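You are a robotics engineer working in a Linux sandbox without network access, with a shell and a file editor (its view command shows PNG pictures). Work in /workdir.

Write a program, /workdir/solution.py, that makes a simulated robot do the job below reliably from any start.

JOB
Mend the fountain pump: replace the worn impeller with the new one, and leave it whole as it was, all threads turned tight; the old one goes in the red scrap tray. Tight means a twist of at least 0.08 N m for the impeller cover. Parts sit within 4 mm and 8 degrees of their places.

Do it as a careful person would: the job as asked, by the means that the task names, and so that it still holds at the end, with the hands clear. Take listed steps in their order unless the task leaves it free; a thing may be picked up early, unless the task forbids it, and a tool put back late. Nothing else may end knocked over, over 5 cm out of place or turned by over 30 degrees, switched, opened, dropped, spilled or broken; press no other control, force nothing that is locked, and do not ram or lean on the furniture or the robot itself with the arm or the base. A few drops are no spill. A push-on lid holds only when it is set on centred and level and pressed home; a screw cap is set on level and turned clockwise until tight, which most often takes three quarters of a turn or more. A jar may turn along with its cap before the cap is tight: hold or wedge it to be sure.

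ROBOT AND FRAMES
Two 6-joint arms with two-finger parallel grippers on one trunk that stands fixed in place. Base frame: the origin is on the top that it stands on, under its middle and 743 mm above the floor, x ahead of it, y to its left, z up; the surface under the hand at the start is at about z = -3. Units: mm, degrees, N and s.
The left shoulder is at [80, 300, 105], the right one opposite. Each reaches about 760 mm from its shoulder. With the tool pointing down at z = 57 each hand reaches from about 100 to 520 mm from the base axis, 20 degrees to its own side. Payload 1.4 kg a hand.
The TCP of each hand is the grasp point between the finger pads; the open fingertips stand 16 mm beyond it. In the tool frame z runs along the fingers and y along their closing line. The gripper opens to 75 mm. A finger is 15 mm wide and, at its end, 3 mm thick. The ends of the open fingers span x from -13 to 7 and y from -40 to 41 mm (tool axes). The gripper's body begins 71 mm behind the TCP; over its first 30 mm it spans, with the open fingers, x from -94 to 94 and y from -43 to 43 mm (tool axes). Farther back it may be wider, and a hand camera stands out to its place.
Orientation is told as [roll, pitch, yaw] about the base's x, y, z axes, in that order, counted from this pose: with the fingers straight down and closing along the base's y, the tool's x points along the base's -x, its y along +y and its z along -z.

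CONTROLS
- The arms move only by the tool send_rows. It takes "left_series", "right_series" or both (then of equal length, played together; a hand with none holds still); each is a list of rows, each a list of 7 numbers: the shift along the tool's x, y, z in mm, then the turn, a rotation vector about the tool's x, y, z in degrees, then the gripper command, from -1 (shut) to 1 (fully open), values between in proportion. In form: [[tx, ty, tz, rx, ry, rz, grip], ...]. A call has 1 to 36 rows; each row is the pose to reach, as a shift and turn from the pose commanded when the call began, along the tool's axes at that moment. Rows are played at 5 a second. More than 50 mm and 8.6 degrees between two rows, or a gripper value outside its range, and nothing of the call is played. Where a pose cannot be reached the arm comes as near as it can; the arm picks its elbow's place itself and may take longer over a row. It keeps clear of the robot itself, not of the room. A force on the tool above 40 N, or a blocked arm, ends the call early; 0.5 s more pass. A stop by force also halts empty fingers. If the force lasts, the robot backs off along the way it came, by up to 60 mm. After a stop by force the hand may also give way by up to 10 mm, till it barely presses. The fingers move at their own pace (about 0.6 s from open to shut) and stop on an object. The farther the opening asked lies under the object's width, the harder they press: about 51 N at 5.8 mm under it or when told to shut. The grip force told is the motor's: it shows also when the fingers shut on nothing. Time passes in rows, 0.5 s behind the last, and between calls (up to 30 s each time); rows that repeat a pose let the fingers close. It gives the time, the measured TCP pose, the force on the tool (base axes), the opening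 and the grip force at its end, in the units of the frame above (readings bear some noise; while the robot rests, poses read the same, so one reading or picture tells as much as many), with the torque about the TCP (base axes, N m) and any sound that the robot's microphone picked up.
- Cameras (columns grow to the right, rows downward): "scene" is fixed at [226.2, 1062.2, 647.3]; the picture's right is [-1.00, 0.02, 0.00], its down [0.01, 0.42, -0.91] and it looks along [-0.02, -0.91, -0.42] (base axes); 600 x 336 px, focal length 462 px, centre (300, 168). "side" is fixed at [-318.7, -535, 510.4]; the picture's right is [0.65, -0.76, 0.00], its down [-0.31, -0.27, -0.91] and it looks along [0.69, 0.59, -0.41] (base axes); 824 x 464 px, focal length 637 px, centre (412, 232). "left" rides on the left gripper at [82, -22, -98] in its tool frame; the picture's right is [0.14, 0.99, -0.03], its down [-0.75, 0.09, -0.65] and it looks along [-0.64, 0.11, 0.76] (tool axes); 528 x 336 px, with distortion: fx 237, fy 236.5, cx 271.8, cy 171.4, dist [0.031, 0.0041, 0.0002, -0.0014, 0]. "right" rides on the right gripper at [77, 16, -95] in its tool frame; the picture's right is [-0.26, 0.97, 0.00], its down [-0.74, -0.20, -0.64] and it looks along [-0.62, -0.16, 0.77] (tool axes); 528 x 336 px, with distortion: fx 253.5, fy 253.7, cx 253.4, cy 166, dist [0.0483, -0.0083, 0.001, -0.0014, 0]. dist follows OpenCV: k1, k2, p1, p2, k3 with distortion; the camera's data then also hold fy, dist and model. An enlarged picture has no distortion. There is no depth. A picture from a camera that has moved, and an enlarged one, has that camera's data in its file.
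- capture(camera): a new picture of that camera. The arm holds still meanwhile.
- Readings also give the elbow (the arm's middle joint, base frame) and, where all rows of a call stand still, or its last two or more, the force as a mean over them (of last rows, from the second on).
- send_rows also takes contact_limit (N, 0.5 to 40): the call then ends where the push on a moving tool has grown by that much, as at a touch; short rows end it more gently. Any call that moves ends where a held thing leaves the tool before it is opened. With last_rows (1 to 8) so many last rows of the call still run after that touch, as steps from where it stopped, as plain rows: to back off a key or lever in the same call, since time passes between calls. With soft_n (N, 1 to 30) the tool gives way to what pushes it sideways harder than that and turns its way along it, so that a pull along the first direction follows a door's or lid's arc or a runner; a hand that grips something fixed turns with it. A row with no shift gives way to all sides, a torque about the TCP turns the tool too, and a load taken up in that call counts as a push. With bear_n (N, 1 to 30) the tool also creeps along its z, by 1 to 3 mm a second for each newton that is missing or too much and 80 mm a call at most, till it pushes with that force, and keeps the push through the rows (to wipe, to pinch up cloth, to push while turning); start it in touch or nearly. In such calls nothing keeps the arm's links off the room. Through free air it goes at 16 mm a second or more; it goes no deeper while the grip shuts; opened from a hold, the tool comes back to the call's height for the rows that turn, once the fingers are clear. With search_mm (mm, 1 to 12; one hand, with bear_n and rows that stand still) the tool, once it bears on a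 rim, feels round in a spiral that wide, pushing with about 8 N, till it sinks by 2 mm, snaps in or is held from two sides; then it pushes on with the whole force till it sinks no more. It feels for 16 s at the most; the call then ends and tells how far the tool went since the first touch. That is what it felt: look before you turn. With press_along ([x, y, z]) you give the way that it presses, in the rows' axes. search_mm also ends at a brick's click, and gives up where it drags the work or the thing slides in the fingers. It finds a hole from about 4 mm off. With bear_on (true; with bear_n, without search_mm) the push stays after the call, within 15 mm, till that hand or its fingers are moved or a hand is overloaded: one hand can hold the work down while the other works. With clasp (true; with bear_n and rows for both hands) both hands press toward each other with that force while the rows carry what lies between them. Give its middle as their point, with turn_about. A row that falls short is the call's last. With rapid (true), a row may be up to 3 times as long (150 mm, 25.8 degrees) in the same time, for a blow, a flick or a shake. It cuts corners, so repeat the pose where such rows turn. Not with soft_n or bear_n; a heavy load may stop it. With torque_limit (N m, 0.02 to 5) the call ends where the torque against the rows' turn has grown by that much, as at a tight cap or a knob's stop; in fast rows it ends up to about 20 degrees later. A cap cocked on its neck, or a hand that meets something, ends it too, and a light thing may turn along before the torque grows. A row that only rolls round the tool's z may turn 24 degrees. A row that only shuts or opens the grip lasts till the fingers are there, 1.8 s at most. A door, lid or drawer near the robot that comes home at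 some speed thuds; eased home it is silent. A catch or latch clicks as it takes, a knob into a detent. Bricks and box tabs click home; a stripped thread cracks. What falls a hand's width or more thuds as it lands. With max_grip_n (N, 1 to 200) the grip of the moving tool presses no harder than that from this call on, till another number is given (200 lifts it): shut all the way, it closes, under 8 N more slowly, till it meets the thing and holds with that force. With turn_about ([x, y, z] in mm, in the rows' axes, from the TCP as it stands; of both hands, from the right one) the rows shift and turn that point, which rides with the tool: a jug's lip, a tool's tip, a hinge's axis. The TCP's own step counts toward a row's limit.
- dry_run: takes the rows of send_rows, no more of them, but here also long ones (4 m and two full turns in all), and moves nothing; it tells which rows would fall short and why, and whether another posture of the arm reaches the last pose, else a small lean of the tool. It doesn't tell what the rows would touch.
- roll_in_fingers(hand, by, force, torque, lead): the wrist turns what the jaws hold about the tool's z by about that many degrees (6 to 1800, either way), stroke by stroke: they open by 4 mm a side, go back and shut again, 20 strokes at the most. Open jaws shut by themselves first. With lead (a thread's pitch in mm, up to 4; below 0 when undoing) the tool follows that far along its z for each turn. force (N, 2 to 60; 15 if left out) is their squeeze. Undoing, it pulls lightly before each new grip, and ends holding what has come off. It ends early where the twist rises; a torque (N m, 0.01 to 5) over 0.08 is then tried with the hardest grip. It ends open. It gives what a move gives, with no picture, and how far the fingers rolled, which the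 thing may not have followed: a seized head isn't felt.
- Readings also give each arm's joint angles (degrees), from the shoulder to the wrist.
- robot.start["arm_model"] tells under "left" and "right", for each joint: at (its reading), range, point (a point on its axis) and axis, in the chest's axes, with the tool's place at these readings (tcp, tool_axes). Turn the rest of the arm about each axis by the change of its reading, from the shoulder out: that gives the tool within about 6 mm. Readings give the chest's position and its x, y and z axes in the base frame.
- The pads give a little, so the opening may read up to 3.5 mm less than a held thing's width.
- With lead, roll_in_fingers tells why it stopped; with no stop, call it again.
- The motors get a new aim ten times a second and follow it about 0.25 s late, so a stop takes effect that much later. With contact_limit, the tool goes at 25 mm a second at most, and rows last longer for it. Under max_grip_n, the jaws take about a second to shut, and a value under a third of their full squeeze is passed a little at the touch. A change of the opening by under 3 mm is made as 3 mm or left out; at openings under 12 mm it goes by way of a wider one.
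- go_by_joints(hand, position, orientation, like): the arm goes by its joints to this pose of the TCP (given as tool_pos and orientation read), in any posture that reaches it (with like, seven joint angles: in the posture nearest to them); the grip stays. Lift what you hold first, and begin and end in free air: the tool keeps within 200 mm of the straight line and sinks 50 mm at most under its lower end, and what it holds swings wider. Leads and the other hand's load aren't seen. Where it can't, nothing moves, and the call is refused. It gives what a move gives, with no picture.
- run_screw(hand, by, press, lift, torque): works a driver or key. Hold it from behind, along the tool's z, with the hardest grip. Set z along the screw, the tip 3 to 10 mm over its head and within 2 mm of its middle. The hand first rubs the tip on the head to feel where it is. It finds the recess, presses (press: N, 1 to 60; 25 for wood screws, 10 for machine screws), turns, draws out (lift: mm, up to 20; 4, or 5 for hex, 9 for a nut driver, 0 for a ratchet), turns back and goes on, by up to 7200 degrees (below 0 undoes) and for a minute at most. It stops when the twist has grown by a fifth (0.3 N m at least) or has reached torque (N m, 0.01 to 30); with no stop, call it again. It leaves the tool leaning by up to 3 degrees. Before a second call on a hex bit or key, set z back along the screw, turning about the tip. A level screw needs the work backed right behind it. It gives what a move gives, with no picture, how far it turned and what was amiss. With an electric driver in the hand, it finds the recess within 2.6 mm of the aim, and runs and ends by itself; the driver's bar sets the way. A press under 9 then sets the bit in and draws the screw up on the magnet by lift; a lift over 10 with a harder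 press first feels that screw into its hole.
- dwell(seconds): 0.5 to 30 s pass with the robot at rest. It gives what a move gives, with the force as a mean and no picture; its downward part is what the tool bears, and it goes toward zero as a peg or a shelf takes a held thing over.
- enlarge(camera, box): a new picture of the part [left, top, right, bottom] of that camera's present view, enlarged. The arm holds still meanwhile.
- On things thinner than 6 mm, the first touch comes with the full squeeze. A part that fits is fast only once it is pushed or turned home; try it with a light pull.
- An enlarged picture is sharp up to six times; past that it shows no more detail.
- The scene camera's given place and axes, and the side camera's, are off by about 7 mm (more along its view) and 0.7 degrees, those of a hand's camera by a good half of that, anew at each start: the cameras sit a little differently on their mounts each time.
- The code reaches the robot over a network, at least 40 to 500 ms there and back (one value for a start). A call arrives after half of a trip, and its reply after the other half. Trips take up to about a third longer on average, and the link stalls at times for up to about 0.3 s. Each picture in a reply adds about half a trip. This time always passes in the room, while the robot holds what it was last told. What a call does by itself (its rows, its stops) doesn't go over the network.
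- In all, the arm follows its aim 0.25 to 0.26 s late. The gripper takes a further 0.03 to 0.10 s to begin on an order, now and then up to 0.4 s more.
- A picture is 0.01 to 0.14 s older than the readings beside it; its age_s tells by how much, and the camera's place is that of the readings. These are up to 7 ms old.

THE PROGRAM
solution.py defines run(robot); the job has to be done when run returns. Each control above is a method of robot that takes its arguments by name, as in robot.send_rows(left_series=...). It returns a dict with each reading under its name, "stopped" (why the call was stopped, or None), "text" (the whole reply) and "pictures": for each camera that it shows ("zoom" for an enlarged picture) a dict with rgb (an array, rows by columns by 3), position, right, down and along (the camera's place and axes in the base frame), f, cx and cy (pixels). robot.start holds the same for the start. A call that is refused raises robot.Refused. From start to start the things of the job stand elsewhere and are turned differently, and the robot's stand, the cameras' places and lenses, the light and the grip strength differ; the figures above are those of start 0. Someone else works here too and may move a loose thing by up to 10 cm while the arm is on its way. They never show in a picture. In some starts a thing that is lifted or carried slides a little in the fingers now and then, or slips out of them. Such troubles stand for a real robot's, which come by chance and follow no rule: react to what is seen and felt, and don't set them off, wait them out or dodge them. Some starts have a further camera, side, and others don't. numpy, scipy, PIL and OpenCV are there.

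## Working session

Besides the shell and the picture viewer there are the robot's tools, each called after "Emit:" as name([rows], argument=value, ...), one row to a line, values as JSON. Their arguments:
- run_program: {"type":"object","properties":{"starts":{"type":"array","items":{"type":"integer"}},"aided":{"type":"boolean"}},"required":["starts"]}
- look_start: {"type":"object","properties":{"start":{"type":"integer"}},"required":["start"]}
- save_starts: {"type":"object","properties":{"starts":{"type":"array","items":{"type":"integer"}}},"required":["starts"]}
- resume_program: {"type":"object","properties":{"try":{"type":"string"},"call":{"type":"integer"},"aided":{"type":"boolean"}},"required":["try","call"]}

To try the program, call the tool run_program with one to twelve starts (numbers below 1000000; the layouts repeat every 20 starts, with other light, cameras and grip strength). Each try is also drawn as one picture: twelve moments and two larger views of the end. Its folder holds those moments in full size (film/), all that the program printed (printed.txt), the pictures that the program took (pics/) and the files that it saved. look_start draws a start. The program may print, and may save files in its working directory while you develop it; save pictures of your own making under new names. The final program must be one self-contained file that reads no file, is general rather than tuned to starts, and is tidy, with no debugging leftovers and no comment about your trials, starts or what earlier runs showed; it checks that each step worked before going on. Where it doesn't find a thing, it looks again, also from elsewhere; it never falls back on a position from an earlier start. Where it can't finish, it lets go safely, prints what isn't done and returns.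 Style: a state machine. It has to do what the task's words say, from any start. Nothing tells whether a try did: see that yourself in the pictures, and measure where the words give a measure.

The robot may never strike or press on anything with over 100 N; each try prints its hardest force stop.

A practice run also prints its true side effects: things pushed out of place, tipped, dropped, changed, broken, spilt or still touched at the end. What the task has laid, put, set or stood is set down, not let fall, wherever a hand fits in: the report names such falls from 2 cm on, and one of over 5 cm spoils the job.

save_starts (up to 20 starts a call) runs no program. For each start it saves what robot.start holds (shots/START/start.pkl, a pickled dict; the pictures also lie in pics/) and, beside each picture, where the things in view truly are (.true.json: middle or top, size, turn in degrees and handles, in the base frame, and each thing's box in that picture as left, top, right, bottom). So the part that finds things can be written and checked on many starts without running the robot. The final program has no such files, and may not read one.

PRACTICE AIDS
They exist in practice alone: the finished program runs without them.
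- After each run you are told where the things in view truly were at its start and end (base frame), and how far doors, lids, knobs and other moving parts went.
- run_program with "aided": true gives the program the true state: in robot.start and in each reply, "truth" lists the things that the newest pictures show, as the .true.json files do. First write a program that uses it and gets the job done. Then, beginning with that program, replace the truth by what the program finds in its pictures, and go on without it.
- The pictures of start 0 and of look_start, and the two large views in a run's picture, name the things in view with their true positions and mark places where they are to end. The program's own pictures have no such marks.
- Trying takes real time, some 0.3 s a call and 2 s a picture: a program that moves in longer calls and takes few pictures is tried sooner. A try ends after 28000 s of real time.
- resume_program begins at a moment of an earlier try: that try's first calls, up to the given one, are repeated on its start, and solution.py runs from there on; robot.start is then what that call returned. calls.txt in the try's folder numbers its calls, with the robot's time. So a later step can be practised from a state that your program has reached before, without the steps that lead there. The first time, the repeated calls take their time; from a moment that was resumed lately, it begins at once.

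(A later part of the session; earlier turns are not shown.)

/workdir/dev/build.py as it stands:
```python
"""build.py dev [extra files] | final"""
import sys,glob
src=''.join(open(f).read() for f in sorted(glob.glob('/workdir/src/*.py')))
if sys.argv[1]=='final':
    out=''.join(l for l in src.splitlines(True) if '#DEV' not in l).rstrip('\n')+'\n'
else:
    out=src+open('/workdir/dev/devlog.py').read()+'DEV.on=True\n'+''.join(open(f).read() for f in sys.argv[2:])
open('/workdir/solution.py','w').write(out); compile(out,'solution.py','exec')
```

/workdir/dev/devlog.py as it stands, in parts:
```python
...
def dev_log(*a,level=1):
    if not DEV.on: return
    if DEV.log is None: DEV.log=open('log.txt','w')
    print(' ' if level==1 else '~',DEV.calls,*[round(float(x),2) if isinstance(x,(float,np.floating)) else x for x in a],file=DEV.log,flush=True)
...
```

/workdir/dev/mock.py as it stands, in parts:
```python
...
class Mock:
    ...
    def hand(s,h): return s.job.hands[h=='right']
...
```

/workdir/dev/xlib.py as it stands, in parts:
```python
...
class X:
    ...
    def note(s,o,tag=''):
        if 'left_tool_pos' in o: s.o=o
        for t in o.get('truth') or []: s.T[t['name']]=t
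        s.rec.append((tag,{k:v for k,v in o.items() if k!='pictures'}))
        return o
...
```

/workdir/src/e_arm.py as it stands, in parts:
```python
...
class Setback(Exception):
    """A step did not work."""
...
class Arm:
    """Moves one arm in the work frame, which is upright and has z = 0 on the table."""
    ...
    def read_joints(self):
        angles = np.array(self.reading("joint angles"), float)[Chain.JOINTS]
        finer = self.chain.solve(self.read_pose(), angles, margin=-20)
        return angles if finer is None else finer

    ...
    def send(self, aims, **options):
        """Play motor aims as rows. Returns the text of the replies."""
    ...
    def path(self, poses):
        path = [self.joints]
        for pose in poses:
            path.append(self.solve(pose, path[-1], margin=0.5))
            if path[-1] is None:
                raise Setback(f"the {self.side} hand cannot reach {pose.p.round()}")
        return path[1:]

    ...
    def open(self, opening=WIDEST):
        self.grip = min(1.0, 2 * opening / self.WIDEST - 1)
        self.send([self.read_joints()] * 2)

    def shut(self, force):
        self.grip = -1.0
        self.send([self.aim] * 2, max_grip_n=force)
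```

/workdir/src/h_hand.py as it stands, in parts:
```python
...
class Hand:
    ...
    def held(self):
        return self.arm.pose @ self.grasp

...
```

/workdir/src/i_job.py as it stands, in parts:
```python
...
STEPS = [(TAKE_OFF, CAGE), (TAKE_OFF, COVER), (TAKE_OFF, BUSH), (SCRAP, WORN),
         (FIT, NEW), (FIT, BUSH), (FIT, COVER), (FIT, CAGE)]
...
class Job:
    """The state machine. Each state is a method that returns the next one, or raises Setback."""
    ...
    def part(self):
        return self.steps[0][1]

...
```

```bash
cd /workdir && grep -v '^~' runs/024_start0/log.txt | head -90 | cut -c1-220; ls runs/024_start0 | head -80
```

```text
  171 opening 37.6
  171 opening 0.0
  171 STATE recover worn impeller t 0 cpu 0
  174 STATE locate worn impeller t 290.9 cpu 0
  177    fit f177_1_worn q 0.22 at [236.89  26.41  36.19] d [0.45 1.02 4.19] tilt [0.09 0.72]
  178    fit f178_2_worn q 0.28 at [231.48  30.4   46.29] d [-4.96  5.01  8.29] tilt [-0.38  1.13]
  179    fit f179_3_worn q 0.16 at [234.52  26.84  44.7 ] d [-1.92  1.46  0.7 ] tilt [0.68 1.09]
  180    fit f180_4_worn q 0.16 at [233.82  27.02  51.58] d [-2.62  1.64  1.58] tilt [ 0.26 -0.11]
  181    fit f181_5_worn q 0.16 at [232.26  28.86  55.66] d [-4.18  3.47 -0.34] tilt [-0.17  0.32]
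  182    fit f182_6_worn q 0.11 at [237.27  24.98  64.51] d [ 0.83 -0.41  2.51] tilt [ 2.96 -1.94]
  183    fit f183_7_worn q 0.13 at [235.18  26.61  69.5 ] d [-1.26  1.23  1.5 ] tilt [ 3.14 -0.6 ]
  184    fit f184_8_worn q 0.14 at [232.85  29.33  75.86] d [-3.59  3.94  1.86] tilt [ 3.95 -0.1 ]
  185    fit f185_9_worn q 0.12 at [238.19  22.99  78.51] d [ 1.75 -2.4  -1.49] tilt [-1.23  0.19]
  186    fit f186_10_worn q 0.1 at [236.07  25.72  82.75] d [-0.37  0.34 -3.25] tilt [-1.86  0.1 ]
  187    fit f187_11_worn q 0.06 at [234.26  27.42  90.85] d [-2.17  2.03 -1.15] tilt [-1.43 -0.46]
  191    fit f191_12_worn q 0.18 at [332.13 -33.21   2.55] d [ 3.57 -3.67  2.55] tilt [-0.03  0.06]
  191    fit f191_13_worn q 0.2 at [336.05 -30.55  -0.26] d [ 7.49  0.45 -0.26] tilt [ 0.1  -0.05]
  192    fit f192_14_worn q 0.0 at [390.19 -66.99   0.03] d [ 2.38 -5.65  0.03] tilt [ 0.01 -0.02]
  192    fit f192_15_worn q 0.02 at [388.65 -59.56   0.2 ] d [0.84 1.78 0.2 ] tilt [-0.  0.]
  195    fit f195_16_worn q 0.58 at [387.79 -11.52   5.44] d [ 5.19  5.75 -5.36] tilt [-54.88  13.81]
  195    fit f195_17_worn q 0.57 at [387.65  -9.81   4.16] d [ 8.16  3.81 -6.63] tilt [-55.06  11.85]
  195    fit f195_18_worn q 0.22 at [339.64  28.3   12.68] d [-6.21 -3.34  1.89] tilt [  3.59 -56.21]
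  195    fit f195_19_worn q 0.24 at [335.71   1.8   11.91] d [-0.26 -1.71  1.12] tilt [ 41.2  -37.62]
  195    fit f195_20_worn q 0.21 at [336.95  29.86  11.64] d [ 2.01 -0.53  0.85] tilt [  9.75 -55.72]
  197    fit f197_21_worn q 0.61 at [389.61  -8.41   5.26] d [ 1.82  3.11 -0.18] tilt [-54.99  12.39]
  197 STATE pick_up_fallen worn impeller t 346.0 cpu 37
  200    fit f200_22_worn q 0.56 at [388.07 -10.75   4.89] d [-1.54 -2.34 -0.37] tilt [-54.57  13.38]
  202    fit f202_23_worn q 0.57 at [388.12 -10.62   5.03] d [0.05 0.14 0.14] tilt [-54.6   13.45]
  209   shut on worn impeller 32.0 hand moved [ 0.19 -0.2  -0.1 ]
  212    fit f212_24_worn q 0.57 at [388.14 -11.86  31.77] d [ 0.39 -0.45  0.44] tilt [-54.24  14.67]
  214    fit f214_25_tray q 0.49 at [ 262.45 -248.82   -0.45] d [  9.72 -18.64  -2.55] tilt [ 0.31 -0.  ]
  216    fit f216_26_worn q 0.54 at [ 295.99 -235.91   43.07] d [-0.38 -0.3   0.3 ] tilt [-53.33 -18.15]
  221   down [ 0.75 -0.06 -4.73]
  224 STATE check_scrapped worn impeller t 393.4 cpu 40
  226    fit f226_27_tray q 0.55 at [ 257.05 -253.54   -0.73] d [-5.4  -4.72 -0.28] tilt [ 0.68 -0.15]
  227    fit f227_28_worn q 0.57 at [ 297.37 -238.49    9.16] d [-0.15 -1.03 -0.74] tilt [-53.45 -17.11]
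  227 STATE advance worn impeller t 396.2 cpu 42
  227 STATE locate new impeller t 396.2 cpu 42
  230    fit f230_29_new q 0.72 at [264.12 189.95  -3.26] d [-2.83 -1.25 -0.12] tilt [-0.1  -0.53]
  230   vanes new impeller [0.62 0.61 0.57] [177.25  57.25 117.25]
  230 STATE grip new impeller t 403.7 cpu 43
  233    fit f233_30_new q 0.68 at [264.34 188.71  -3.01] d [ 0.23 -1.24  0.25] tilt [-0.01 -0.62]
  235    fit f235_31_new q 0.66 at [264.09 188.23  -2.86] d [-0.25 -0.49  0.15] tilt [ 0.03 -0.51]
  238   shut on new impeller 32.0 hand moved [0.01 0.01 0.01]
  238 STATE lift new impeller t 415.4 cpu 44
  241    fit f241_32_new q 0.64 at [261.65 189.33  25.9 ] d [-0.12 -0.19 -0.24] tilt [ 0.53 -0.95]
  241 STATE put_on new impeller t 418.2 cpu 44
  243    fit f243_33_shaft q 0.52 at [239.85  22.67  66.56] d [ 3.41 -2.72  0.56] tilt [-0.19  0.27]
  246    fit f246_34_new q 0.59 at [239.44  22.5  100.09] d [ 0.79 -0.25  0.08] tilt [-1.4   0.56]
  247    fit f247_35_shaft q 0.56 at [237.82  24.13  66.56] d [-2.04  1.47  0.56] tilt [-0.18  0.22]
  251    fit f251_36_new q 0.61 at [238.67  23.92  99.84] d [ 0.05 -0.02  0.42] tilt [-1.21  0.33]
  252    fit f252_37_shaft q 0.59 at [237.82  24.27  66.5 ] d [0.   0.14 0.5 ] tilt [-0.11  0.15]
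  258   over mouth [ 0.27 -0.1   6.84] [-1.13  0.28]
  265    fit f265_38_new q 0.56 at [238.53  23.48  80.98] d [-0.18 -0.15  0.43] tilt [-0.56  0.46]
  265   threaded [  0.71  -0.79 -12.02] [-0.56  0.46]
  265 STATE press_home new impeller t 451.9 cpu 46
  278    fit f278_39_new q 0.68 at [236.81  22.95  31.38] d [-0.54  0.07 -0.62] tilt [0.86 0.42]
  278   pressed False [-1.01 -1.32 -0.62] [0.86 0.42]
  278 STATE check_seated new impeller t 468.9 cpu 47
  282    fit f282_40_new q 0.68 at [236.91  23.25  31.88] d [-0.9  -1.02 -0.12] tilt [0.84 0.47]
  282   seated new impeller 0.68 [-0.9  -1.02 -0.12] 0.96
  282 STATE advance new impeller t 473.5 cpu 48
  282 STATE locate shaft bush t 473.5 cpu 48
  284    fit f284_41_bush q 0.91 at [300.25 121.44  -2.75] d [1.09 2.34 0.23] tilt [-0.01 -0.2 ]
  284 STATE grip shaft bush t 477.6 cpu 48
  287    fit f287_42_bush q 0.92 at [299.77 120.86  -2.8 ] d [-0.48 -0.58 -0.05] tilt [-0.03 -0.24]
  292    fit f292_43_bush q 0.84 at [299.6  119.86  -2.46] d [-0.17 -1.    0.34] tilt [-0.04 -0.21]
  294   shut on shaft bush 13.6 hand moved [-0.1  -0.2   0.09]
  294 STATE lift shaft bush t 491.6 cpu 49
  297    fit f297_44_bush q 0.57 at [299.36 119.63  26.95] d [-1.14 -0.88 -0.32] tilt [1.07 0.79]
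  297 STATE put_on shaft bush t 494.6 cpu 49
  299    fit f299_45_new q 0.67 at [238.56  22.12  32.15] d [ 1.64 -1.13  0.15] tilt [0.16 0.17]
  302    fit f302_46_bush q 0.56 at [237.49  21.99  99.8 ] d [-0.33 -0.13  0.31] tilt [ 0.32 -0.03]
  303    fit f303_47_new q 0.56 at [237.11  23.6   31.89] d [-1.45  1.48 -0.11] tilt [0.51 0.34]
  312    fit f312_48_bush q 0.51 at [236.7   24.93  98.74] d [-0.21  0.28 -0.14] tilt [ 0.79 -0.58]
  313    fit f313_49_new q 0.57 at [237.35  23.77  31.81] d [ 0.24  0.17 -0.19] tilt [0.42 0.32]
  315   over mouth [-0.08 -0.43  5.6 ] [ 0.64 -0.32]
  320    fit f320_50_bush q 0.54 at [236.51  23.76  82.4 ] d [ 0.37 -0.06  0.17] tilt [-0.67 -0.02]
  320   threaded [ -0.84  -0.01 -10.6 ] [-0.67 -0.02]
  320 STATE press_home shaft bush t 525.6 cpu 51
  325    fit f325_51_bush q 0.53 at [236.24  23.76  81.75] d [ 0.3   0.23 -0.04] tilt [-0.06  0.48]
  325   pressed False [-1.11 -0.01 -0.25] [-0.06  0.48]
  325 STATE check_seated shaft bush t 531.0 cpu 51
  329    fit f329_52_bush q 0.81 at [236.31  23.98  82.05] d [-1.04  0.21  0.05] tilt [-0.24  0.27]
  329   seated shaft bush 0.81 [-1.04  0.21  0.05] 0.36
  329 STATE advance shaft bush t 535.3 cpu 51
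  329 STATE locate impeller cover t 535.3 cpu 51
  331    fit f331_53_cover q 0.67 at [190.14 142.07  -0.44] d [-0.54  1.18  0.38] tilt [-0.05 -0.48]
  331 STATE grip impeller cover t 538.5 cpu 52
  334    fit f334_54_cover q 0.66 at [190.72 142.03  -0.54] d [ 0.59 -0.04 -0.1 ] tilt [-0.1  -0.44]
calls.txt
f177_1_worn.jpg
f177_1_worn.pkl
f178_2_worn.jpg
f178_2_worn.pkl
f179_3_worn.jpg
f179_3_worn.pkl
f180_4_worn.jpg
f180_4_worn.pkl
f181_5_worn.jpg
f181_5_worn.pkl
f182_6_worn.jpg
f182_6_worn.pkl
f183_7_worn.jpg
f183_7_worn.pkl
f184_8_worn.jpg
f184_8_worn.pkl
f185_9_worn.jpg
f185_9_worn.pkl
f186_10_worn.jpg
f186_10_worn.pkl
f187_11_worn.jpg
f187_11_worn.pkl
f191_12_worn.jpg
f191_12_worn.pkl
f191_13_worn.jpg
f191_13_worn.pkl
f192_14_worn.jpg
f192_14_worn.pkl
f192_15_worn.jpg
f192_15_worn.pkl
f195_16_worn.jpg
f195_16_worn.pkl
f195_17_worn.jpg
f195_17_worn.pkl
f195_18_worn.jpg
f195_18_worn.pkl
f195_19_worn.jpg
f195_19_worn.pkl
f195_20_worn.jpg
f195_20_worn.pkl
f197_21_worn.jpg
f197_21_worn.pkl
f200_22_worn.jpg
f200_22_worn.pkl
f202_23_worn.jpg
f202_23_worn.pkl
f212_24_worn.jpg
f212_24_worn.pkl
f214_25_tray.jpg
f214_25_tray.pkl
f216_26_worn.jpg
f216_26_worn.pkl
f226_27_tray.jpg
f226_27_tray.pkl
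f227_28_worn.jpg
f227_28_worn.pkl
f230_29_new.jpg
f230_29_new.pkl
f233_30_new.jpg
f233_30_new.pkl
f235_31_new.jpg
f235_31_new.pkl
f241_32_new.jpg
f241_32_new.pkl
f243_33_shaft.jpg
f243_33_shaft.pkl
f246_34_new.jpg
f246_34_new.pkl
f247_35_shaft.jpg
f247_35_shaft.pkl
f251_36_new.jpg
f251_36_new.pkl
f252_37_shaft.jpg
f252_37_shaft.pkl
f265_38_new.jpg
f265_38_new.pkl
f278_39_new.jpg
f278_39_new.pkl
f282_40_new.jpg
```

View /workdir/runs/024_start0/film.png

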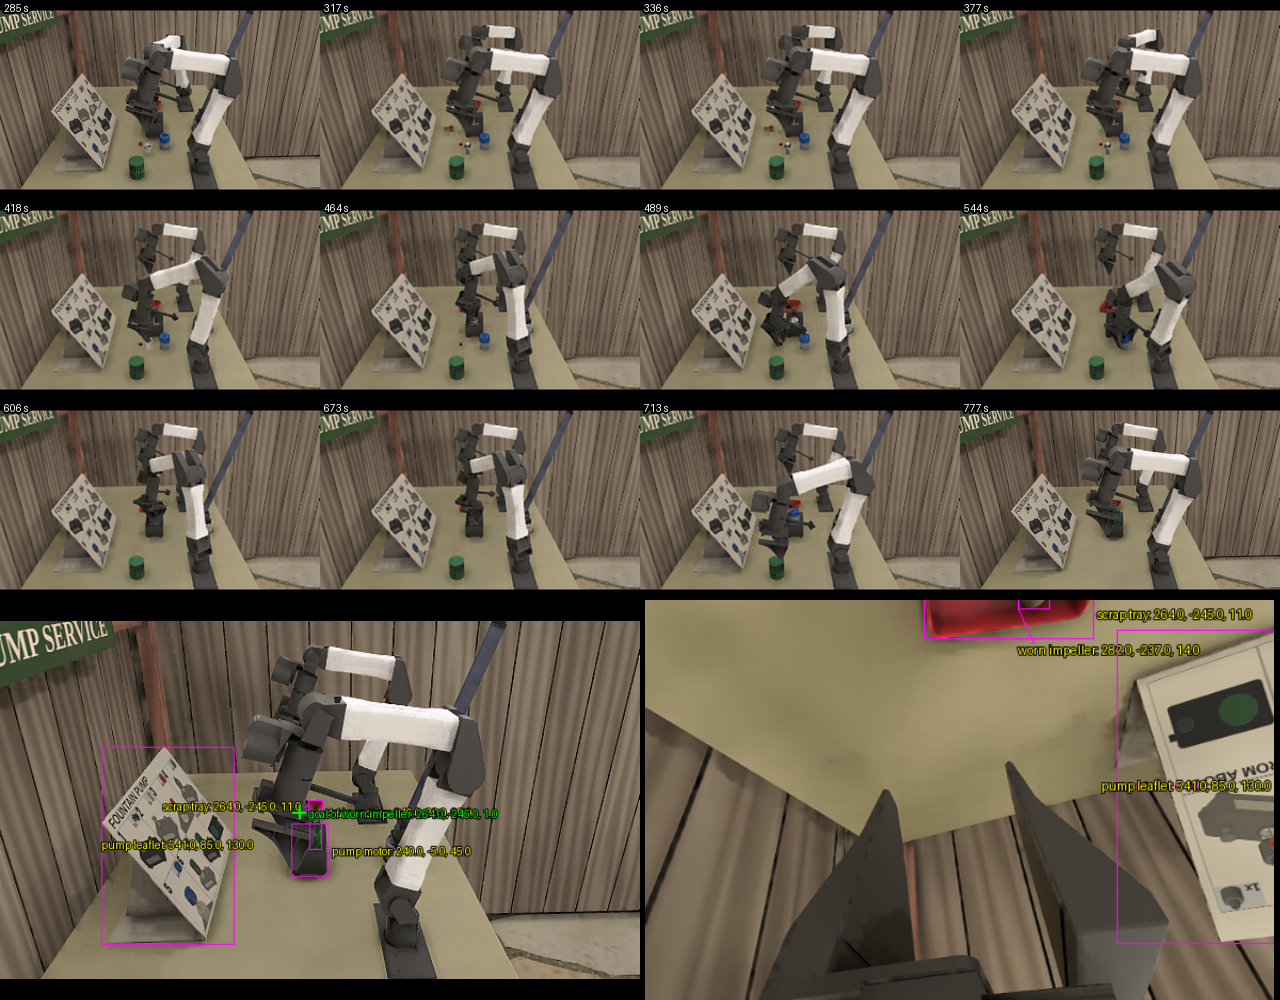

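```bash
cd /workdir && tail -n 30 runs/024_start0/log.txt | cut -c1-220; tail -n 8 runs/024_start0/calls.txt | cut -c1-200; ls runs/024_start0/film
```

```text
  481    fit f481_77_cover q 0.23 at [238.08  24.81  65.98] d [ 0.02 -0.05 -0.02] tilt [-0.11  0.18]
  482    fit f482_78_bush q 0.0 at [233.92  21.45  82.86] d [-4.13 -3.41  0.86] tilt [0. 0.]
~ 482    settle [-0.09  0.21  1.83]
  482   over mouth [ 0.09 -0.21  3.17] [0.43 0.51]
~ 485    lower 0 [ 0.97 -0.19 -3.74] F [4.9, -4.6, 3.4]
  487    fit f487_79_cage q 0.55 at [239.17  23.76 113.13] d [0.07 0.09 0.07] tilt [-0.02 -0.05]
  487   threaded [  1.11  -1.09 -12.87] [-0.02 -0.05]
  487 STATE press_home strainer cage t 746.1 cpu 60
~ 488    lower 0 [ 0.45 -0.3  34.61] F [3.2, -5.6, 3.7]
~ 489    lower 0 [ 0.46 -0.09 31.43] F [5.6, -4.1, 3.4]
~ 490    lower 0 [-0.26 -0.65 25.62] F [4.8, -5.8, 3.1]
~ 491    lower 0 [-0.48  0.18 20.45] F [4.9, -5.2, 4.0]
~ 492    lower 0 [-0.21 -0.49 14.54] F [4.5, -5.0, 2.6]
~ 493    lower 0 [-0.33 -0.06  9.01] F [3.2, -5.3, 3.2]
~ 494    lower 0 [-0.25 -0.03  3.9 ] F [3.3, -6.0, 3.4]
~ 495    lower 0 [-1.05 -0.09 -2.27] F [-0.1, 1.2, 1.9]
~ 496    lower 0 [-0.58 -0.28 41.61] F [1.4, -2.5, 3.6]
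~ 497    lower 0 [-0.57 -0.68 41.39] F [2.0, -4.2, 5.7]
~ 498    lower 3 [-0.09 -0.18 41.09] F [2.2, -3.7, 9.6]
~ 499    lower 9 [-1.85 -1.16 39.99] F [-0.8, -0.3, 13.3]
  500    TEXT ['heard: snap']
  502    fit f502_80_cage q 0.6 at [236.2   23.55  66.59] d [-0.17 -0.16  0.23] tilt [0.07 0.4 ]
  502   pressed True [-1.85 -1.31  0.59] [0.07 0.4 ]
  502 STATE check_seated strainer cage t 766.0 cpu 60
~ 505     missed [-0.07 -0.12 -0.43  0.05 -0.07 -0.16]
  506    fit f506_81_cage q 0.68 at [236.83  23.9   66.11] d [-1.23 -0.95  0.11] tilt [0.05 0.05]
  506   seated strainer cage 0.68 [-1.23 -0.95  0.11] 0.07
  506 STATE advance strainer cage t 771.2 cpu 61
  506 STATE finish [] t 771.2 cpu 61
~ 508     missed [ 0.13 -0.36  0.07  0.06  0.43  0.21]
502 766.1 s enlarge
503 767.2 s send_rows
504 768.7 s send_rows
505 771.2 s send_rows
506 771.3 s enlarge
507 772.5 s send_rows
508 776.5 s send_rows
509 777.3 s send_rows
00_285s.png
01_317s.png
02_336s.png
03_377s.png
04_418s.png
05_464s.png
06_489s.png
07_544s.png
08_606s.png
09_673s.png
10_713s.png
11_777s.png
```

```bash
cd /workdir && cat > dev/x_drop.py <<'E'

def run(robot):
    import zlib
    rng=np.random.default_rng(zlib.crc32(repr((robot.start['left_tool_pos'],robot.start['right_tool_pos'])).encode()))
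    job=Job(robot)
    todo={int(k) for k in rng.choice(DROP_STEPS,DROP_N,replace=False)}
    print('drops planned',[f'{STEPS[k][0]} {STEPS[k][1].name}' for k in sorted(todo)])
    follow=Arm.follow
    def dropping(self,path,force=(0,0,0),free=True):
        k=8-len(job.steps); hand=next(h for h in job.hands if h.arm is self)
        if free and hand.part and k in todo and len(path)>3:
            todo.discard(k); n=int(rng.integers(1,max(2,int(.6*len(path)))))
            follow(self,path[:n],free=False)
            dev_log('DROP',hand.part.name,hand.held.p); print('drop',hand.part.name,hand.held.p.round())
            self.open(self.opening+8); self.shut(30); self.send([self.aim]*10); self.aim=self.read_joints()
            raise Setback('the held thing left the tool')
        return follow(self,path,force,free)
    Arm.follow=dropping
    job.run()
DROP_STEPS=[0,1,2,4,5,6,7]; DROP_N=2
E
python3 dev/build.py dev dev/x_drop.py
```

```text
(no output)
```

Emit:
run_program(starts=[60,61,62,63,65,67,68,71,74,75], aided=true)

```text
start 60: the program ran to its end; ended at 1694 s after 1075 calls; force stops 0; side effects: none; picture: runs/025_start60/film.png
truly, at the start (base frame, mm): new impeller middle [268.0, 194.0, 22.0], turned 147.0 degrees; strainer cage middle [240.0, 30.0, 98.0], turned -91.0 degrees; red scrap tray top [264.0, -245.0, 1.0], turned -106.0 degrees; scrap tray middle [264.0, -245.0, 11.0], turned -106.0 degrees; pump leaflet middle [541.0, 85.0, 130.0], turned -89.0 degrees; pump motor middle [240.0, -6.0, 45.0], turned -91.0 degrees
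truly, at the end (base frame, mm): new impeller middle [240.0, 30.0, 54.0], turned -151.0 degrees; foam ring middle [240.0, 31.0, 111.0], turned -93.0 degrees; impeller cover middle [240.0, 30.0, 92.0], turned -95.0 degrees; strainer cage middle [240.0, 30.0, 98.0], turned -72.0 degrees; worn impeller middle [264.0, -245.0, 26.0], turned 164.0 degrees; red scrap tray top [264.0, -245.0, 1.0], turned -106.0 degrees; scrap tray middle [264.0, -245.0, 11.0], turned -106.0 degrees; pump motor middle [240.0, -5.0, 45.0], turned -91.0 degrees; pump leaflet middle [541.0, 85.0, 130.0], turned -89.0 degrees
drops planned ['fit new impeller', 'fit strainer cage']
drop new impeller [267. 195.  43.]
put_on: the held thing left the tool
grip: the shaft bush is no longer where it was
drop strainer cage [313. 237. 142.]
put_on: the held thing left the tool
locate: the strainer cage cannot be made out
locate: the strainer cage cannot be made out
locate: the strainer cage cannot be made out
locate: the strainer cage cannot be made out
locate: the strainer cage cannot be made out
locate: the strainer cage cannot be made out
The pump is mended.

start 61: the program ran to its end; ended at 523 s after 298 calls; force stops 0; side effects: none; picture: runs/025_start61/film.png
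truly, at the start (base frame, mm): new impeller middle [253.0, 265.0, 22.0], turned 5.0 degrees; foam ring middle [266.0, -62.0, 111.0], turned -86.0 degrees; impeller cover middle [266.0, -62.0, 92.0], turned -86.0 degrees; strainer cage middle [266.0, -62.0, 98.0], turned -86.0 degrees; red scrap tray top [275.0, -361.0, 1.0], turned -95.0 degrees; scrap tray middle [275.0, -361.0, 11.0], turned -95.0 degrees; pump motor middle [268.0, -98.0, 45.0], turned -86.0 degrees; pump leaflet middle [554.0, 24.0, 130.0], turned -108.0 degrees
truly, at the end (base frame, mm): new impeller middle [253.0, 265.0, 22.0], turned 5.0 degrees; foam ring middle [271.0, -56.0, 113.0], turned -22.0 degrees; impeller cover middle [269.0, -57.0, 94.0], turned -57.0 degrees; strainer cage middle [151.0, 47.0, 31.0], turned -59.0 degrees; red scrap tray top [275.0, -361.0, 1.0], turned -95.0 degrees; scrap tray middle [275.0, -361.0, 11.0], turned -95.0 degrees; pump motor middle [268.0, -97.0, 45.0], turned -85.0 degrees; pump leaflet middle [554.0, 24.0, 130.0], turned -108.0 degrees
drops planned ['take off impeller cover', 'fit impeller cover']
drop impeller cover [280. -80. 131.]
put_aside: the held thing left the tool
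grip: the impeller cover is no longer where it was
grip: the impeller cover is no longer where it was
grip: the impeller cover is no longer where it was
grip: the impeller cover is no longer where it was
grip: the impeller cover is no longer where it was
grip: the impeller cover is no longer where it was
grip: the impeller cover is no longer where it was
grip: the impeller cover is no longer where it was
grip: the impeller cover is no longer where it was
grip: the impeller cover is no longer where it was
grip: the impeller cover is no longer where it was
grip: the impeller cover is no longer where it was
Not done: take off the impeller cover, take off the shaft bush, scrap the worn impeller, fit the new impeller, fit the shaft bush, fit the impeller cover, fit the strainer cage.

start 62: the program ran to its end; ended at 1334 s after 721 calls; force stops 0; side effects: none; picture: runs/025_start62/film.png
truly, at the start (base frame, mm): new impeller middle [231.0, 218.0, 22.0], turned -69.0 degrees; foam ring middle [337.0, 92.0, 111.0], turned -105.0 degrees; impeller cover middle [337.0, 92.0, 91.0], turned -105.0 degrees; strainer cage middle [337.0, 92.0, 97.0], turned -105.0 degrees; red scrap tray top [301.0, -212.0, 1.0], turned -106.0 degrees; scrap tray middle [301.0, -212.0, 11.0], turned -106.0 degrees; pump leaflet middle [548.0, 91.0, 129.0], turned -86.0 degrees; pump motor middle [328.0, 58.0, 45.0], turned -105.0 degrees
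truly, at the end (base frame, mm): new impeller middle [231.0, 218.0, 22.0], turned -69.0 degrees; shaft bushing middle [315.0, 140.0, 69.0], turned 161.0 degrees; foam ring middle [310.0, 328.0, 45.0], turned -58.0 degrees; impeller cover middle [310.0, 327.0, 25.0], turned -54.0 degrees; strainer cage middle [165.0, 82.0, 31.0], turned -138.0 degrees; worn impeller middle [337.0, 92.0, 54.0], turned -105.0 degrees; red scrap tray top [301.0, -212.0, 1.0], turned -106.0 degrees; scrap tray middle [301.0, -212.0, 11.0], turned -106.0 degrees; pump motor middle [328.0, 58.0, 45.0], turned -105.0 degrees; pump leaflet middle [548.0, 91.0, 129.0], turned -86.0 degrees
drops planned ['take off strainer cage', 'take off shaft bush']
drop strainer cage [329.  96. 160.]
put_aside: the held thing left the tool
drop shaft bush [322. 117. 110.]
put_aside: the held thing left the tool
locate: the shaft bush cannot be made out
locate: the shaft bush cannot be made out
locate: neither hand can get at the shaft bush
locate: the shaft bush cannot be made out
locate: the shaft bush cannot be made out
locate: the shaft bush cannot be made out
locate: the shaft bush cannot be made out
locate: the shaft bush cannot be made out
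locate: the shaft bush cannot be made out
locate: the shaft bush cannot be made out
locate: neither hand can get at the shaft bush
locate: neither hand can get at the shaft bush
Not done: take off the shaft bush, scrap the worn impeller, fit the new impeller, fit the shaft bush, fit the impeller cover, fit the strainer cage.

start 63: the program ran to its end; ended at 999 s after 527 calls; force stops 0; side effects: none; picture: runs/025_start63/film.png
truly, at the start (base frame, mm): new impeller middle [302.0, 209.0, 19.0], turned -76.0 degrees; foam ring middle [285.0, 37.0, 108.0], turned -81.0 degrees; impeller cover middle [285.0, 37.0, 89.0], turned -81.0 degrees; strainer cage middle [285.0, 37.0, 95.0], turned -81.0 degrees; scrap tray middle [299.0, -237.0, 8.0], turned -80.0 degrees; pump leaflet middle [577.0, 182.0, 127.0], turned -110.0 degrees; pump motor middle [290.0, 2.0, 43.0], turned -81.0 degrees
truly, at the end (base frame, mm): new impeller middle [302.0, 209.0, 19.0], turned -76.0 degrees; shaft bushing middle [272.0, 77.0, 67.0], turned -77.0 degrees; foam ring middle [153.0, -30.0, 42.0], turned -98.0 degrees; impeller cover middle [153.0, -30.0, 23.0], turned -98.0 degrees; strainer cage middle [311.0, 342.0, 29.0], turned -20.0 degrees; worn impeller middle [284.0, 37.0, 51.0], turned -80.0 degrees; scrap tray middle [299.0, -237.0, 8.0], turned -80.0 degrees; pump motor middle [290.0, 2.0, 43.0], turned -80.0 degrees; pump leaflet middle [577.0, 182.0, 127.0], turned -110.0 degrees
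drops planned ['take off shaft bush', 'fit strainer cage']
drop shaft bush [269.  81. 116.]
put_aside: the held thing left the tool
locate: the shaft bush cannot be made out
locate: neither hand can get at the shaft bush
locate: the shaft bush cannot be made out
locate: the shaft bush cannot be made out
locate: the shaft bush cannot be made out
locate: neither hand can get at the shaft bush
locate: the shaft bush cannot be made out
locate: neither hand can get at the shaft bush
locate: neither hand can get at the shaft bush
locate: neither hand can get at the shaft bush
locate: neither hand can get at the shaft bush
locate: neither hand can get at the shaft bush
Not done: take off the shaft bush, scrap the worn impeller, fit the new impeller, fit the shaft bush, fit the impeller cover, fit the strainer cage.

start 65: the program ran to its end; ended at 1097 s after 702 calls; force stops 0; side effects: none; picture: runs/025_start65/film.png
truly, at the start (base frame, mm): new impeller middle [358.0, 193.0, 21.0], turned -110.0 degrees; foam ring middle [303.0, 78.0, 110.0], turned -85.0 degrees; impeller cover middle [303.0, 78.0, 91.0], turned -85.0 degrees; strainer cage middle [303.0, 78.0, 97.0], turned -85.0 degrees; red scrap tray top [306.0, -238.0, 0.0], turned -82.0 degrees; scrap tray middle [306.0, -238.0, 10.0], turned -82.0 degrees; pump leaflet middle [615.0, 122.0, 129.0], turned -77.0 degrees; pump motor middle [306.0, 42.0, 44.0], turned -85.0 degrees
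truly, at the end (base frame, mm): new impeller middle [303.0, 77.0, 53.0], turned -144.0 degrees; foam ring middle [303.0, 77.0, 110.0], turned -5.0 degrees; impeller cover middle [303.0, 78.0, 91.0], turned 26.0 degrees; strainer cage middle [303.0, 78.0, 97.0], turned -87.0 degrees; worn impeller middle [302.0, -239.0, 25.0], turned -77.0 degrees; red scrap tray top [306.0, -238.0, 0.0], turned -82.0 degrees; scrap tray middle [306.0, -238.0, 10.0], turned -82.0 degrees; pump motor middle [306.0, 42.0, 44.0], turned -85.0 degrees; pump leaflet middle [615.0, 122.0, 129.0], turned -77.0 degrees
drops planned ['fit shaft bush', 'fit impeller cover']
drop shaft bush [257. 213.  97.]
put_on: the held thing left the tool
drop impeller cover [304. 301.  87.]
put_on: the held thing left the tool
The pump is mended.

start 67: the program ran to its end; ended at 1074 s after 566 calls; force stops 0; side effects: none; picture: runs/025_start67/film.png
truly, at the start (base frame, mm): new impeller middle [335.0, 237.0, 23.0], turned -169.0 degrees; foam ring middle [269.0, 74.0, 112.0], turned -82.0 degrees; impeller cover middle [269.0, 74.0, 92.0], turned -82.0 degrees; strainer cage middle [269.0, 74.0, 98.0], turned -82.0 degrees; scrap tray middle [294.0, -201.0, 12.0], turned -102.0 degrees; pump motor middle [274.0, 38.0, 46.0], turned -82.0 degrees; pump leaflet middle [578.0, -9.0, 130.0], turned -95.0 degrees
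truly, at the end (base frame, mm): new impeller middle [269.0, 74.0, 55.0], turned 160.0 degrees; foam ring middle [268.0, 74.0, 112.0], turned -53.0 degrees; impeller cover middle [269.0, 74.0, 92.0], turned -74.0 degrees; strainer cage middle [269.0, 74.0, 98.0], turned -43.0 degrees; worn impeller middle [295.0, -198.0, 27.0], turned -67.0 degrees; scrap tray middle [294.0, -201.0, 12.0], turned -102.0 degrees; pump motor middle [273.0, 39.0, 46.0], turned -82.0 degrees
drops planned ['take off impeller cover', 'fit strainer cage']
drop impeller cover [259.  74. 120.]
put_aside: the left arm was stopped: stopped in row 1 (left hand): the held thing left the tool; the commanded pose is now the measured one
drop strainer cage [298. 369.  41.]
put_on: the held thing left the tool
The pump is mended.

start 68: the program ran to its end; ended at 676 s after 335 calls; force stops 0; side effects: none; picture: runs/025_start68/film.png
truly, at the start (base frame, mm): new impeller middle [240.0, 138.0, 21.0], turned -1.0 degrees; foam ring middle [297.0, 3.0, 110.0], turned -77.0 degrees; impeller cover middle [297.0, 3.0, 91.0], turned -77.0 degrees; strainer cage middle [297.0, 3.0, 97.0], turned -77.0 degrees; red scrap tray top [348.0, -252.0, 0.0], turned -86.0 degrees; scrap tray middle [348.0, -252.0, 10.0], turned -86.0 degrees; pump motor middle [305.0, -31.0, 44.0], turned -77.0 degrees; pump leaflet middle [600.0, -62.0, 129.0], turned -76.0 degrees
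truly, at the end (base frame, mm): new impeller middle [240.0, 138.0, 21.0], turned -1.0 degrees; shaft bushing middle [270.0, -8.0, 69.0], turned -56.0 degrees; foam ring middle [153.0, 65.0, 44.0], turned -128.0 degrees; impeller cover middle [154.0, 64.0, 24.0], turned -97.0 degrees; strainer cage middle [304.0, 259.0, 30.0], turned -34.0 degrees; worn impeller middle [295.0, 2.0, 53.0], turned -75.0 degrees; red scrap tray top [348.0, -252.0, 0.0], turned -86.0 degrees; scrap tray middle [348.0, -252.0, 10.0], turned -86.0 degrees; pump motor middle [304.0, -33.0, 44.0], turned -75.0 degrees; pump leaflet middle [600.0, -62.0, 129.0], turned -76.0 degrees
drops planned ['take off impeller cover', 'take off shaft bush']
drop impeller cover [209.  46. 120.]
put_aside: the held thing left the tool
drop shaft bush [258. -15. 119.]
put_aside: the held thing left the tool
pick_up_fallen: the shaft bush is no longer where it was
pick_up_fallen: the shaft bush is no longer where it was
pick_up_fallen: the shaft bush is no longer where it was
pick_up_fallen: the shaft bush is no longer where it was
pick_up_fallen: the shaft bush is no longer where it was
pick_up_fallen: the shaft bush is no longer where it was
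pick_up_fallen: the shaft bush is no longer where it was
pick_up_fallen: the shaft bush is no longer where it was
pick_up_fallen: the shaft bush is no longer where it was
pick_up_fallen: the shaft bush is no longer where it was
pick_up_fallen: the shaft bush is no longer where it was
pick_up_fallen: the shaft bush is no longer where it was
Not done: take off the shaft bush, scrap the worn impeller, fit the new impeller, fit the shaft bush, fit the impeller cover, fit the strainer cage.

start 71: the program ran to its end; ended at 992 s after 594 calls; force stops 0; side effects: none; picture: runs/025_start71/film.png
truly, at the start (base frame, mm): new impeller middle [235.0, 189.0, 25.0], turned -120.0 degrees; foam ring middle [311.0, 72.0, 114.0], turned -92.0 degrees; strainer cage middle [311.0, 72.0, 101.0], turned -92.0 degrees; red scrap tray top [359.0, -189.0, 4.0], turned -87.0 degrees; scrap tray middle [359.0, -189.0, 14.0], turned -87.0 degrees; pump leaflet middle [595.0, 156.0, 133.0], turned -94.0 degrees; pump motor middle [310.0, 36.0, 48.0], turned -92.0 degrees
truly, at the end (base frame, mm): new impeller middle [312.0, 72.0, 57.0], turned -151.0 degrees; foam ring middle [312.0, 72.0, 114.0], turned -112.0 degrees; impeller cover middle [311.0, 72.0, 95.0], turned -112.0 degrees; strainer cage middle [311.0, 72.0, 101.0], turned -92.0 degrees; worn impeller middle [358.0, -190.0, 29.0], turned -69.0 degrees; red scrap tray top [359.0, -189.0, 4.0], turned -87.0 degrees; scrap tray middle [359.0, -189.0, 14.0], turned -87.0 degrees; pump motor middle [310.0, 37.0, 48.0], turned -92.0 degrees; pump leaflet middle [595.0, 156.0, 133.0], turned -94.0 degrees
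drops planned ['fit new impeller', 'fit impeller cover']
drop new impeller [227. 191.  82.]
put_on: the held thing left the tool
drop impeller cover [154.  59.  59.]
put_on: the held thing left the tool
The pump is mended.

start 74: the program ran to its end; ended at 912 s after 594 calls; force stops 0; side effects: none; picture: runs/025_start74/film.png
truly, at the start (base frame, mm): new impeller middle [153.0, 112.0, 18.0], turned -99.0 degrees; foam ring middle [313.0, 94.0, 107.0], turned -80.0 degrees; impeller cover middle [313.0, 94.0, 88.0], turned -80.0 degrees; strainer cage middle [313.0, 94.0, 94.0], turned -80.0 degrees; scrap tray middle [327.0, -209.0, 7.0], turned -92.0 degrees; pump leaflet middle [579.0, 201.0, 126.0], turned -93.0 degrees; pump motor middle [318.0, 59.0, 42.0], turned -80.0 degrees
truly, at the end (base frame, mm): new impeller middle [312.0, 94.0, 50.0], turned -78.0 degrees; foam ring middle [312.0, 93.0, 107.0], turned -112.0 degrees; impeller cover middle [312.0, 94.0, 88.0], turned -94.0 degrees; strainer cage middle [312.0, 94.0, 94.0], turned -77.0 degrees; worn impeller middle [329.0, -210.0, 22.0], turned -72.0 degrees; scrap tray middle [327.0, -209.0, 7.0], turned -92.0 degrees; pump motor middle [318.0, 59.0, 42.0], turned -80.0 degrees; pump leaflet middle [579.0, 201.0, 126.0], turned -93.0 degrees
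drops planned ['fit shaft bush', 'fit impeller cover']
drop shaft bush [298. 399.  95.]
put_on: the held thing left the tool
locate: the right arm fell short of its aim
drop impeller cover [194. -10.  84.]
put_on: the held thing left the tool
The pump is mended.

start 75: the program ran to its end; ended at 968 s after 641 calls; force stops 0; side effects: none; picture: runs/025_start75/film.png
truly, at the start (base frame, mm): new impeller middle [155.0, 106.0, 23.0], turned 50.0 degrees; foam ring middle [307.0, 16.0, 112.0], turned -96.0 degrees; impeller cover middle [307.0, 16.0, 93.0], turned -96.0 degrees; strainer cage middle [307.0, 16.0, 99.0], turned -96.0 degrees; red scrap tray top [326.0, -242.0, 2.0], turned -92.0 degrees; scrap tray middle [326.0, -242.0, 12.0], turned -92.0 degrees; pump leaflet middle [626.0, 101.0, 131.0], turned -81.0 degrees; pump motor middle [303.0, -19.0, 46.0], turned -96.0 degrees
truly, at the end (base frame, mm): new impeller middle [306.0, 16.0, 55.0], turned 25.0 degrees; foam ring middle [306.0, 16.0, 112.0], turned -51.0 degrees; impeller cover middle [306.0, 16.0, 93.0], turned -51.0 degrees; strainer cage middle [306.0, 16.0, 99.0], turned -90.0 degrees; worn impeller middle [324.0, -241.0, 27.0], turned -79.0 degrees; red scrap tray top [326.0, -242.0, 2.0], turned -92.0 degrees; scrap tray middle [326.0, -242.0, 12.0], turned -92.0 degrees; pump motor middle [303.0, -20.0, 46.0], turned -96.0 degrees; pump leaflet middle [626.0, 101.0, 131.0], turned -81.0 degrees
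drops planned ['fit shaft bush', 'fit impeller cover']
drop shaft bush [162. -21.  46.]
put_on: the held thing left the tool
drop impeller cover [330. 273.  98.]
put_on: the held thing left the tool
The pump is mended.
```

```bash
cd /workdir; for s in 61 62 68; do echo == $s; grep -v '^~' runs/025_start$s/log.txt | awk '/DROP/{n++} n>='$([ $s = 61 ] && echo 1 || echo 2) | grep -v 'q 0.[012]' | head -28 | cut -c1-150; done
```

```text
== 61
  170 DROP impeller cover [279.68 -79.81 131.35]
  173 TROUBLE Setback('the held thing left the tool') put_aside:1661 park:1347 bareness:1335 face:1074 travel:1034 dropping:1837
  173 STATE recover impeller cover t 355.3 cpu 65
  176 STATE locate impeller cover t 358.4 cpu 65
  178    fit f178_72_cover q 0.55 at [268.86 -56.3   68.41] d [2.93 2.81 2.41] tilt [3.96 3.43]
  179    fit f179_73_cover q 0.57 at [268.77 -56.31  68.52] d [ 2.84  2.79 -3.48] tilt [3.94 3.37]
  180    fit f180_74_cover q 0.58 at [268.73 -56.3   68.57] d [ 2.8   2.8  -9.43] tilt [3.96 3.34]
  185    fit f185_78_cover q 0.36 at [268.53 -55.94  70.24] d [-0.2   0.37  1.67] tilt [0.04 0.02]
  185 STATE grip impeller cover t 366.4 cpu 68
  188    fit f188_79_cover q 0.35 at [269.92 -56.28  70.11] d [ 1.39 -0.35 -0.13] tilt [-0.04  0.16]
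  193    fit f193_80_cover q 0.3 at [271.81 -53.48  69.36] d [ 1.89  2.8  -0.74] tilt [ 0.24 -0.01]
  193 TROUBLE Setback('the impeller cover is no longer where it was') grip:1637 seize:1218
  193 STATE recover impeller cover t 377.5 cpu 68
  195 STATE locate impeller cover t 379.8 cpu 68
  197    fit f197_81_cover q 0.37 at [270.19 -56.96  70.29] d [ 0.27 -0.67  0.19] tilt [-0.05  0.18]
  197 STATE grip impeller cover t 382.5 cpu 69
  200    fit f200_82_cover q 0.33 at [269.77 -56.39  70.01] d [-0.42  0.56 -0.28] tilt [-0.08  0.12]
  202 TROUBLE Setback('the impeller cover is no longer where it was') grip:1637 seize:1218
  202 STATE recover impeller cover t 389.0 cpu 69
  204 STATE locate impeller cover t 391.3 cpu 69
  206    fit f206_84_cover q 0.37 at [269.21 -56.72  70.66] d [-0.56 -0.33  0.65] tilt [0.15 0.08]
  206 STATE grip impeller cover t 396.3 cpu 70
  209    fit f209_85_cover q 0.34 at [269.12 -56.    70.13] d [-0.09  0.73 -0.54] tilt [0.12 0.15]
  212    fit f212_86_cover q 0.3 at [271.67 -53.89  70.08] d [ 2.55  2.11 -0.05] tilt [0.22 0.14]
  212 TROUBLE Setback('the impeller cover is no longer where it was') grip:1637 seize:1218
  212 STATE recover impeller cover t 404.4 cpu 71
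  214 STATE locate impeller cover t 406.7 cpu 71
  216    fit f216_87_cover q 0.36 at [272.8  -53.56  68.33] d [ 3.68  2.44 -1.8 ] tilt [-0.07  0.16]
== 62
  213 DROP shaft bush [322.2  116.88 109.73]
  216 TROUBLE Setback('the held thing left the tool') put_aside:1661 park:1347 bareness:1335 face:1074 travel:1034 dropping:1837
  216 STATE recover shaft bush t 408.6 cpu 64
  219 STATE locate shaft bush t 411.9 cpu 64
  230    fit f230_89_bush q 0.56 at [ 350.2  -183.4     7.89] d [ 0.25  0.05 -0.11] tilt [50.04 27.88]
  230    fit f230_90_bush q 0.45 at [ 359.11 -172.72    7.29] d [-1.53  3.22 -0.71] tilt [-49.96 -28.03]
  230    fit f230_91_bush q 0.38 at [ 344.46 -162.91    7.48] d [ 0.97 -1.21 -0.52] tilt [ 28.32 -49.8 ]
  230    fit f230_92_bush q 0.32 at [ 359.61 -185.34    8.11] d [-0.31  0.15  0.11] tilt [-13.97 -55.56]
  230    fit f230_93_bush q 0.33 at [ 350.86 -174.19    7.37] d [ 0.64 -1.03 -0.63] tilt [-28.2   49.87]
  242    fit f242_98_bush q 0.33 at [365.8  256.65  -0.27] d [-3.81  2.43 -0.27] tilt [0.09 0.02]
  243    fit f243_99_bush q 0.3 at [ 276.67 -142.61    0.44] d [-0.55  0.14  0.44] tilt [ 0.05 -0.17]
  245    fit f245_101_bush q 0.31 at [ 328.1  -281.23    0.29] d [ 0.29 -0.    0.29] tilt [0.   0.05]
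  246    fit f246_102_bush q 0.59 at [ 287.54 -265.07    7.91] d [-5.71  1.74 -0.09] tilt [-15.52 -55.15]
  246    fit f246_103_bush q 0.5 at [ 288.09 -278.74    7.97] d [-3.58  1.02 -0.03] tilt [15.53 55.15]
  246    fit f246_104_bush q 0.32 at [ 321.3  -276.07    8.12] d [ 4.02 -1.64  0.12] tilt [ 56.08 -11.69]
  246    fit f246_106_bush q 0.3 at [ 334.03 -278.86    8.31] d [2.26 3.32 0.31] tilt [-55.78  12.9 ]
  257    fit f257_111_bush q 0.32 at [369.8  253.83  -0.08] d [ 3.37 -3.25 -0.08] tilt [0.06 0.  ]
  261    fit f261_115_bush q 0.58 at [ 293.3  -266.5     8.36] d [ 3.9  -1.18  0.36] tilt [-15.7 -55.1]
  261    fit f261_116_bush q 0.46 at [ 286.55 -278.01    8.32] d [ 7.14 -2.02  0.32] tilt [16.49 54.87]
  272    fit f272_124_bush q 0.35 at [371.15 252.13  -0.39] d [ 3.54 -3.08 -0.39] tilt [ 0.11 -0.01]
  273    fit f273_125_bush q 0.3 at [ 275.49 -143.99   -0.25] d [-1.24 -0.81 -0.25] tilt [-0.04  0.07]
  276    fit f276_128_bush q 0.56 at [ 295.45 -267.75    8.16] d [ 1.61 -0.51  0.16] tilt [-15.72 -55.09]
  276    fit f276_129_bush q 0.48 at [ 283.34 -277.82    7.73] d [-5.86  1.62 -0.27] tilt [15.6  55.13]
  276    fit f276_130_bush q 0.31 at [ 320.95 -279.87    7.72] d [ 0.34 -0.44 -0.28] tilt [ 55.57 -13.92]
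  276 TROUBLE Setback('the shaft bush cannot be made out') locate:1615 find:1546
  276 STATE recover shaft bush t 507.6 cpu 103
  279 STATE locate shaft bush t 521.1 cpu 103
  293    fit f293_140_bush q 0.3 at [ 328.61 -280.74   -0.24] d [-0.23 -0.03 -0.24] tilt [-0.    0.04]
== 68
  231 DROP shaft bush [258.33 -15.48 119.32]
  234 TROUBLE Setback('the held thing left the tool') put_aside:1661 park:1347 bareness:1335 face:1074 travel:1034 dropping:1837
  234 STATE recover shaft bush t 438.0 cpu 63
  237 STATE locate shaft bush t 441.1 cpu 63
  250    fit f250_86_bush q 0.49 at [ 356.12 -181.51    8.24] d [4.05 0.71 0.24] tilt [  3.47 -57.06]
  250    fit f250_87_bush q 0.38 at [ 377.72 -202.5     8.53] d [ 5.36 -0.74  0.53] tilt [-6.07 56.89]
  250    fit f250_88_bush q 0.35 at [ 369.85 -189.12    7.97] d [ 0.58 -0.26 -0.03] tilt [  9.88 -56.44]
  250    fit f250_89_bush q 0.55 at [ 353.17 -198.69    7.8 ] d [-0.49  0.13 -0.2 ] tilt [-3.62 56.83]
  252    fit f252_91_bush q 0.52 at [ 346.49 -198.72    7.77] d [-6.69 -0.03 -0.03] tilt [-3.79 56.32]
  252 STATE pick_up_fallen shaft bush t 470.0 cpu 73
  255 TROUBLE Setback('the shaft bush is no longer where it was') pick_up_fallen:1624 seize:1218
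  255 STATE recover shaft bush t 478.6 cpu 74
  257 STATE locate shaft bush t 480.9 cpu 74
  259    fit f259_93_bush q 0.5 at [ 340.9  -197.89    7.76] d [-5.58  0.83 -0.01] tilt [-3.9  56.27]
  259 STATE pick_up_fallen shaft bush t 487.1 cpu 77
  262 TROUBLE Setback('the shaft bush is no longer where it was') pick_up_fallen:1624 seize:1218
  262 STATE recover shaft bush t 496.1 cpu 77
  264 STATE locate shaft bush t 498.5 cpu 77
  266    fit f266_95_bush q 0.53 at [ 350.88 -197.48    7.58] d [ 9.98  0.42 -0.18] tilt [-3.42 56.26]
  266 STATE pick_up_fallen shaft bush t 504.8 cpu 79
  269 TROUBLE Setback('the shaft bush is no longer where it was') pick_up_fallen:1624 seize:1218
  269 STATE recover shaft bush t 513.0 cpu 80
  271 STATE locate shaft bush t 515.3 cpu 80
  273    fit f273_97_bush q 0.52 at [ 363.36 -197.09    7.6 ] d [12.48  0.39  0.02] tilt [-3.49 56.29]
  273 STATE pick_up_fallen shaft bush t 521.5 cpu 82
  276 TROUBLE Setback('the shaft bush is no longer where it was') pick_up_fallen:1624 seize:1218
  276 STATE recover shaft bush t 529.8 cpu 82
  278 STATE locate shaft bush t 532.1 cpu 82
```

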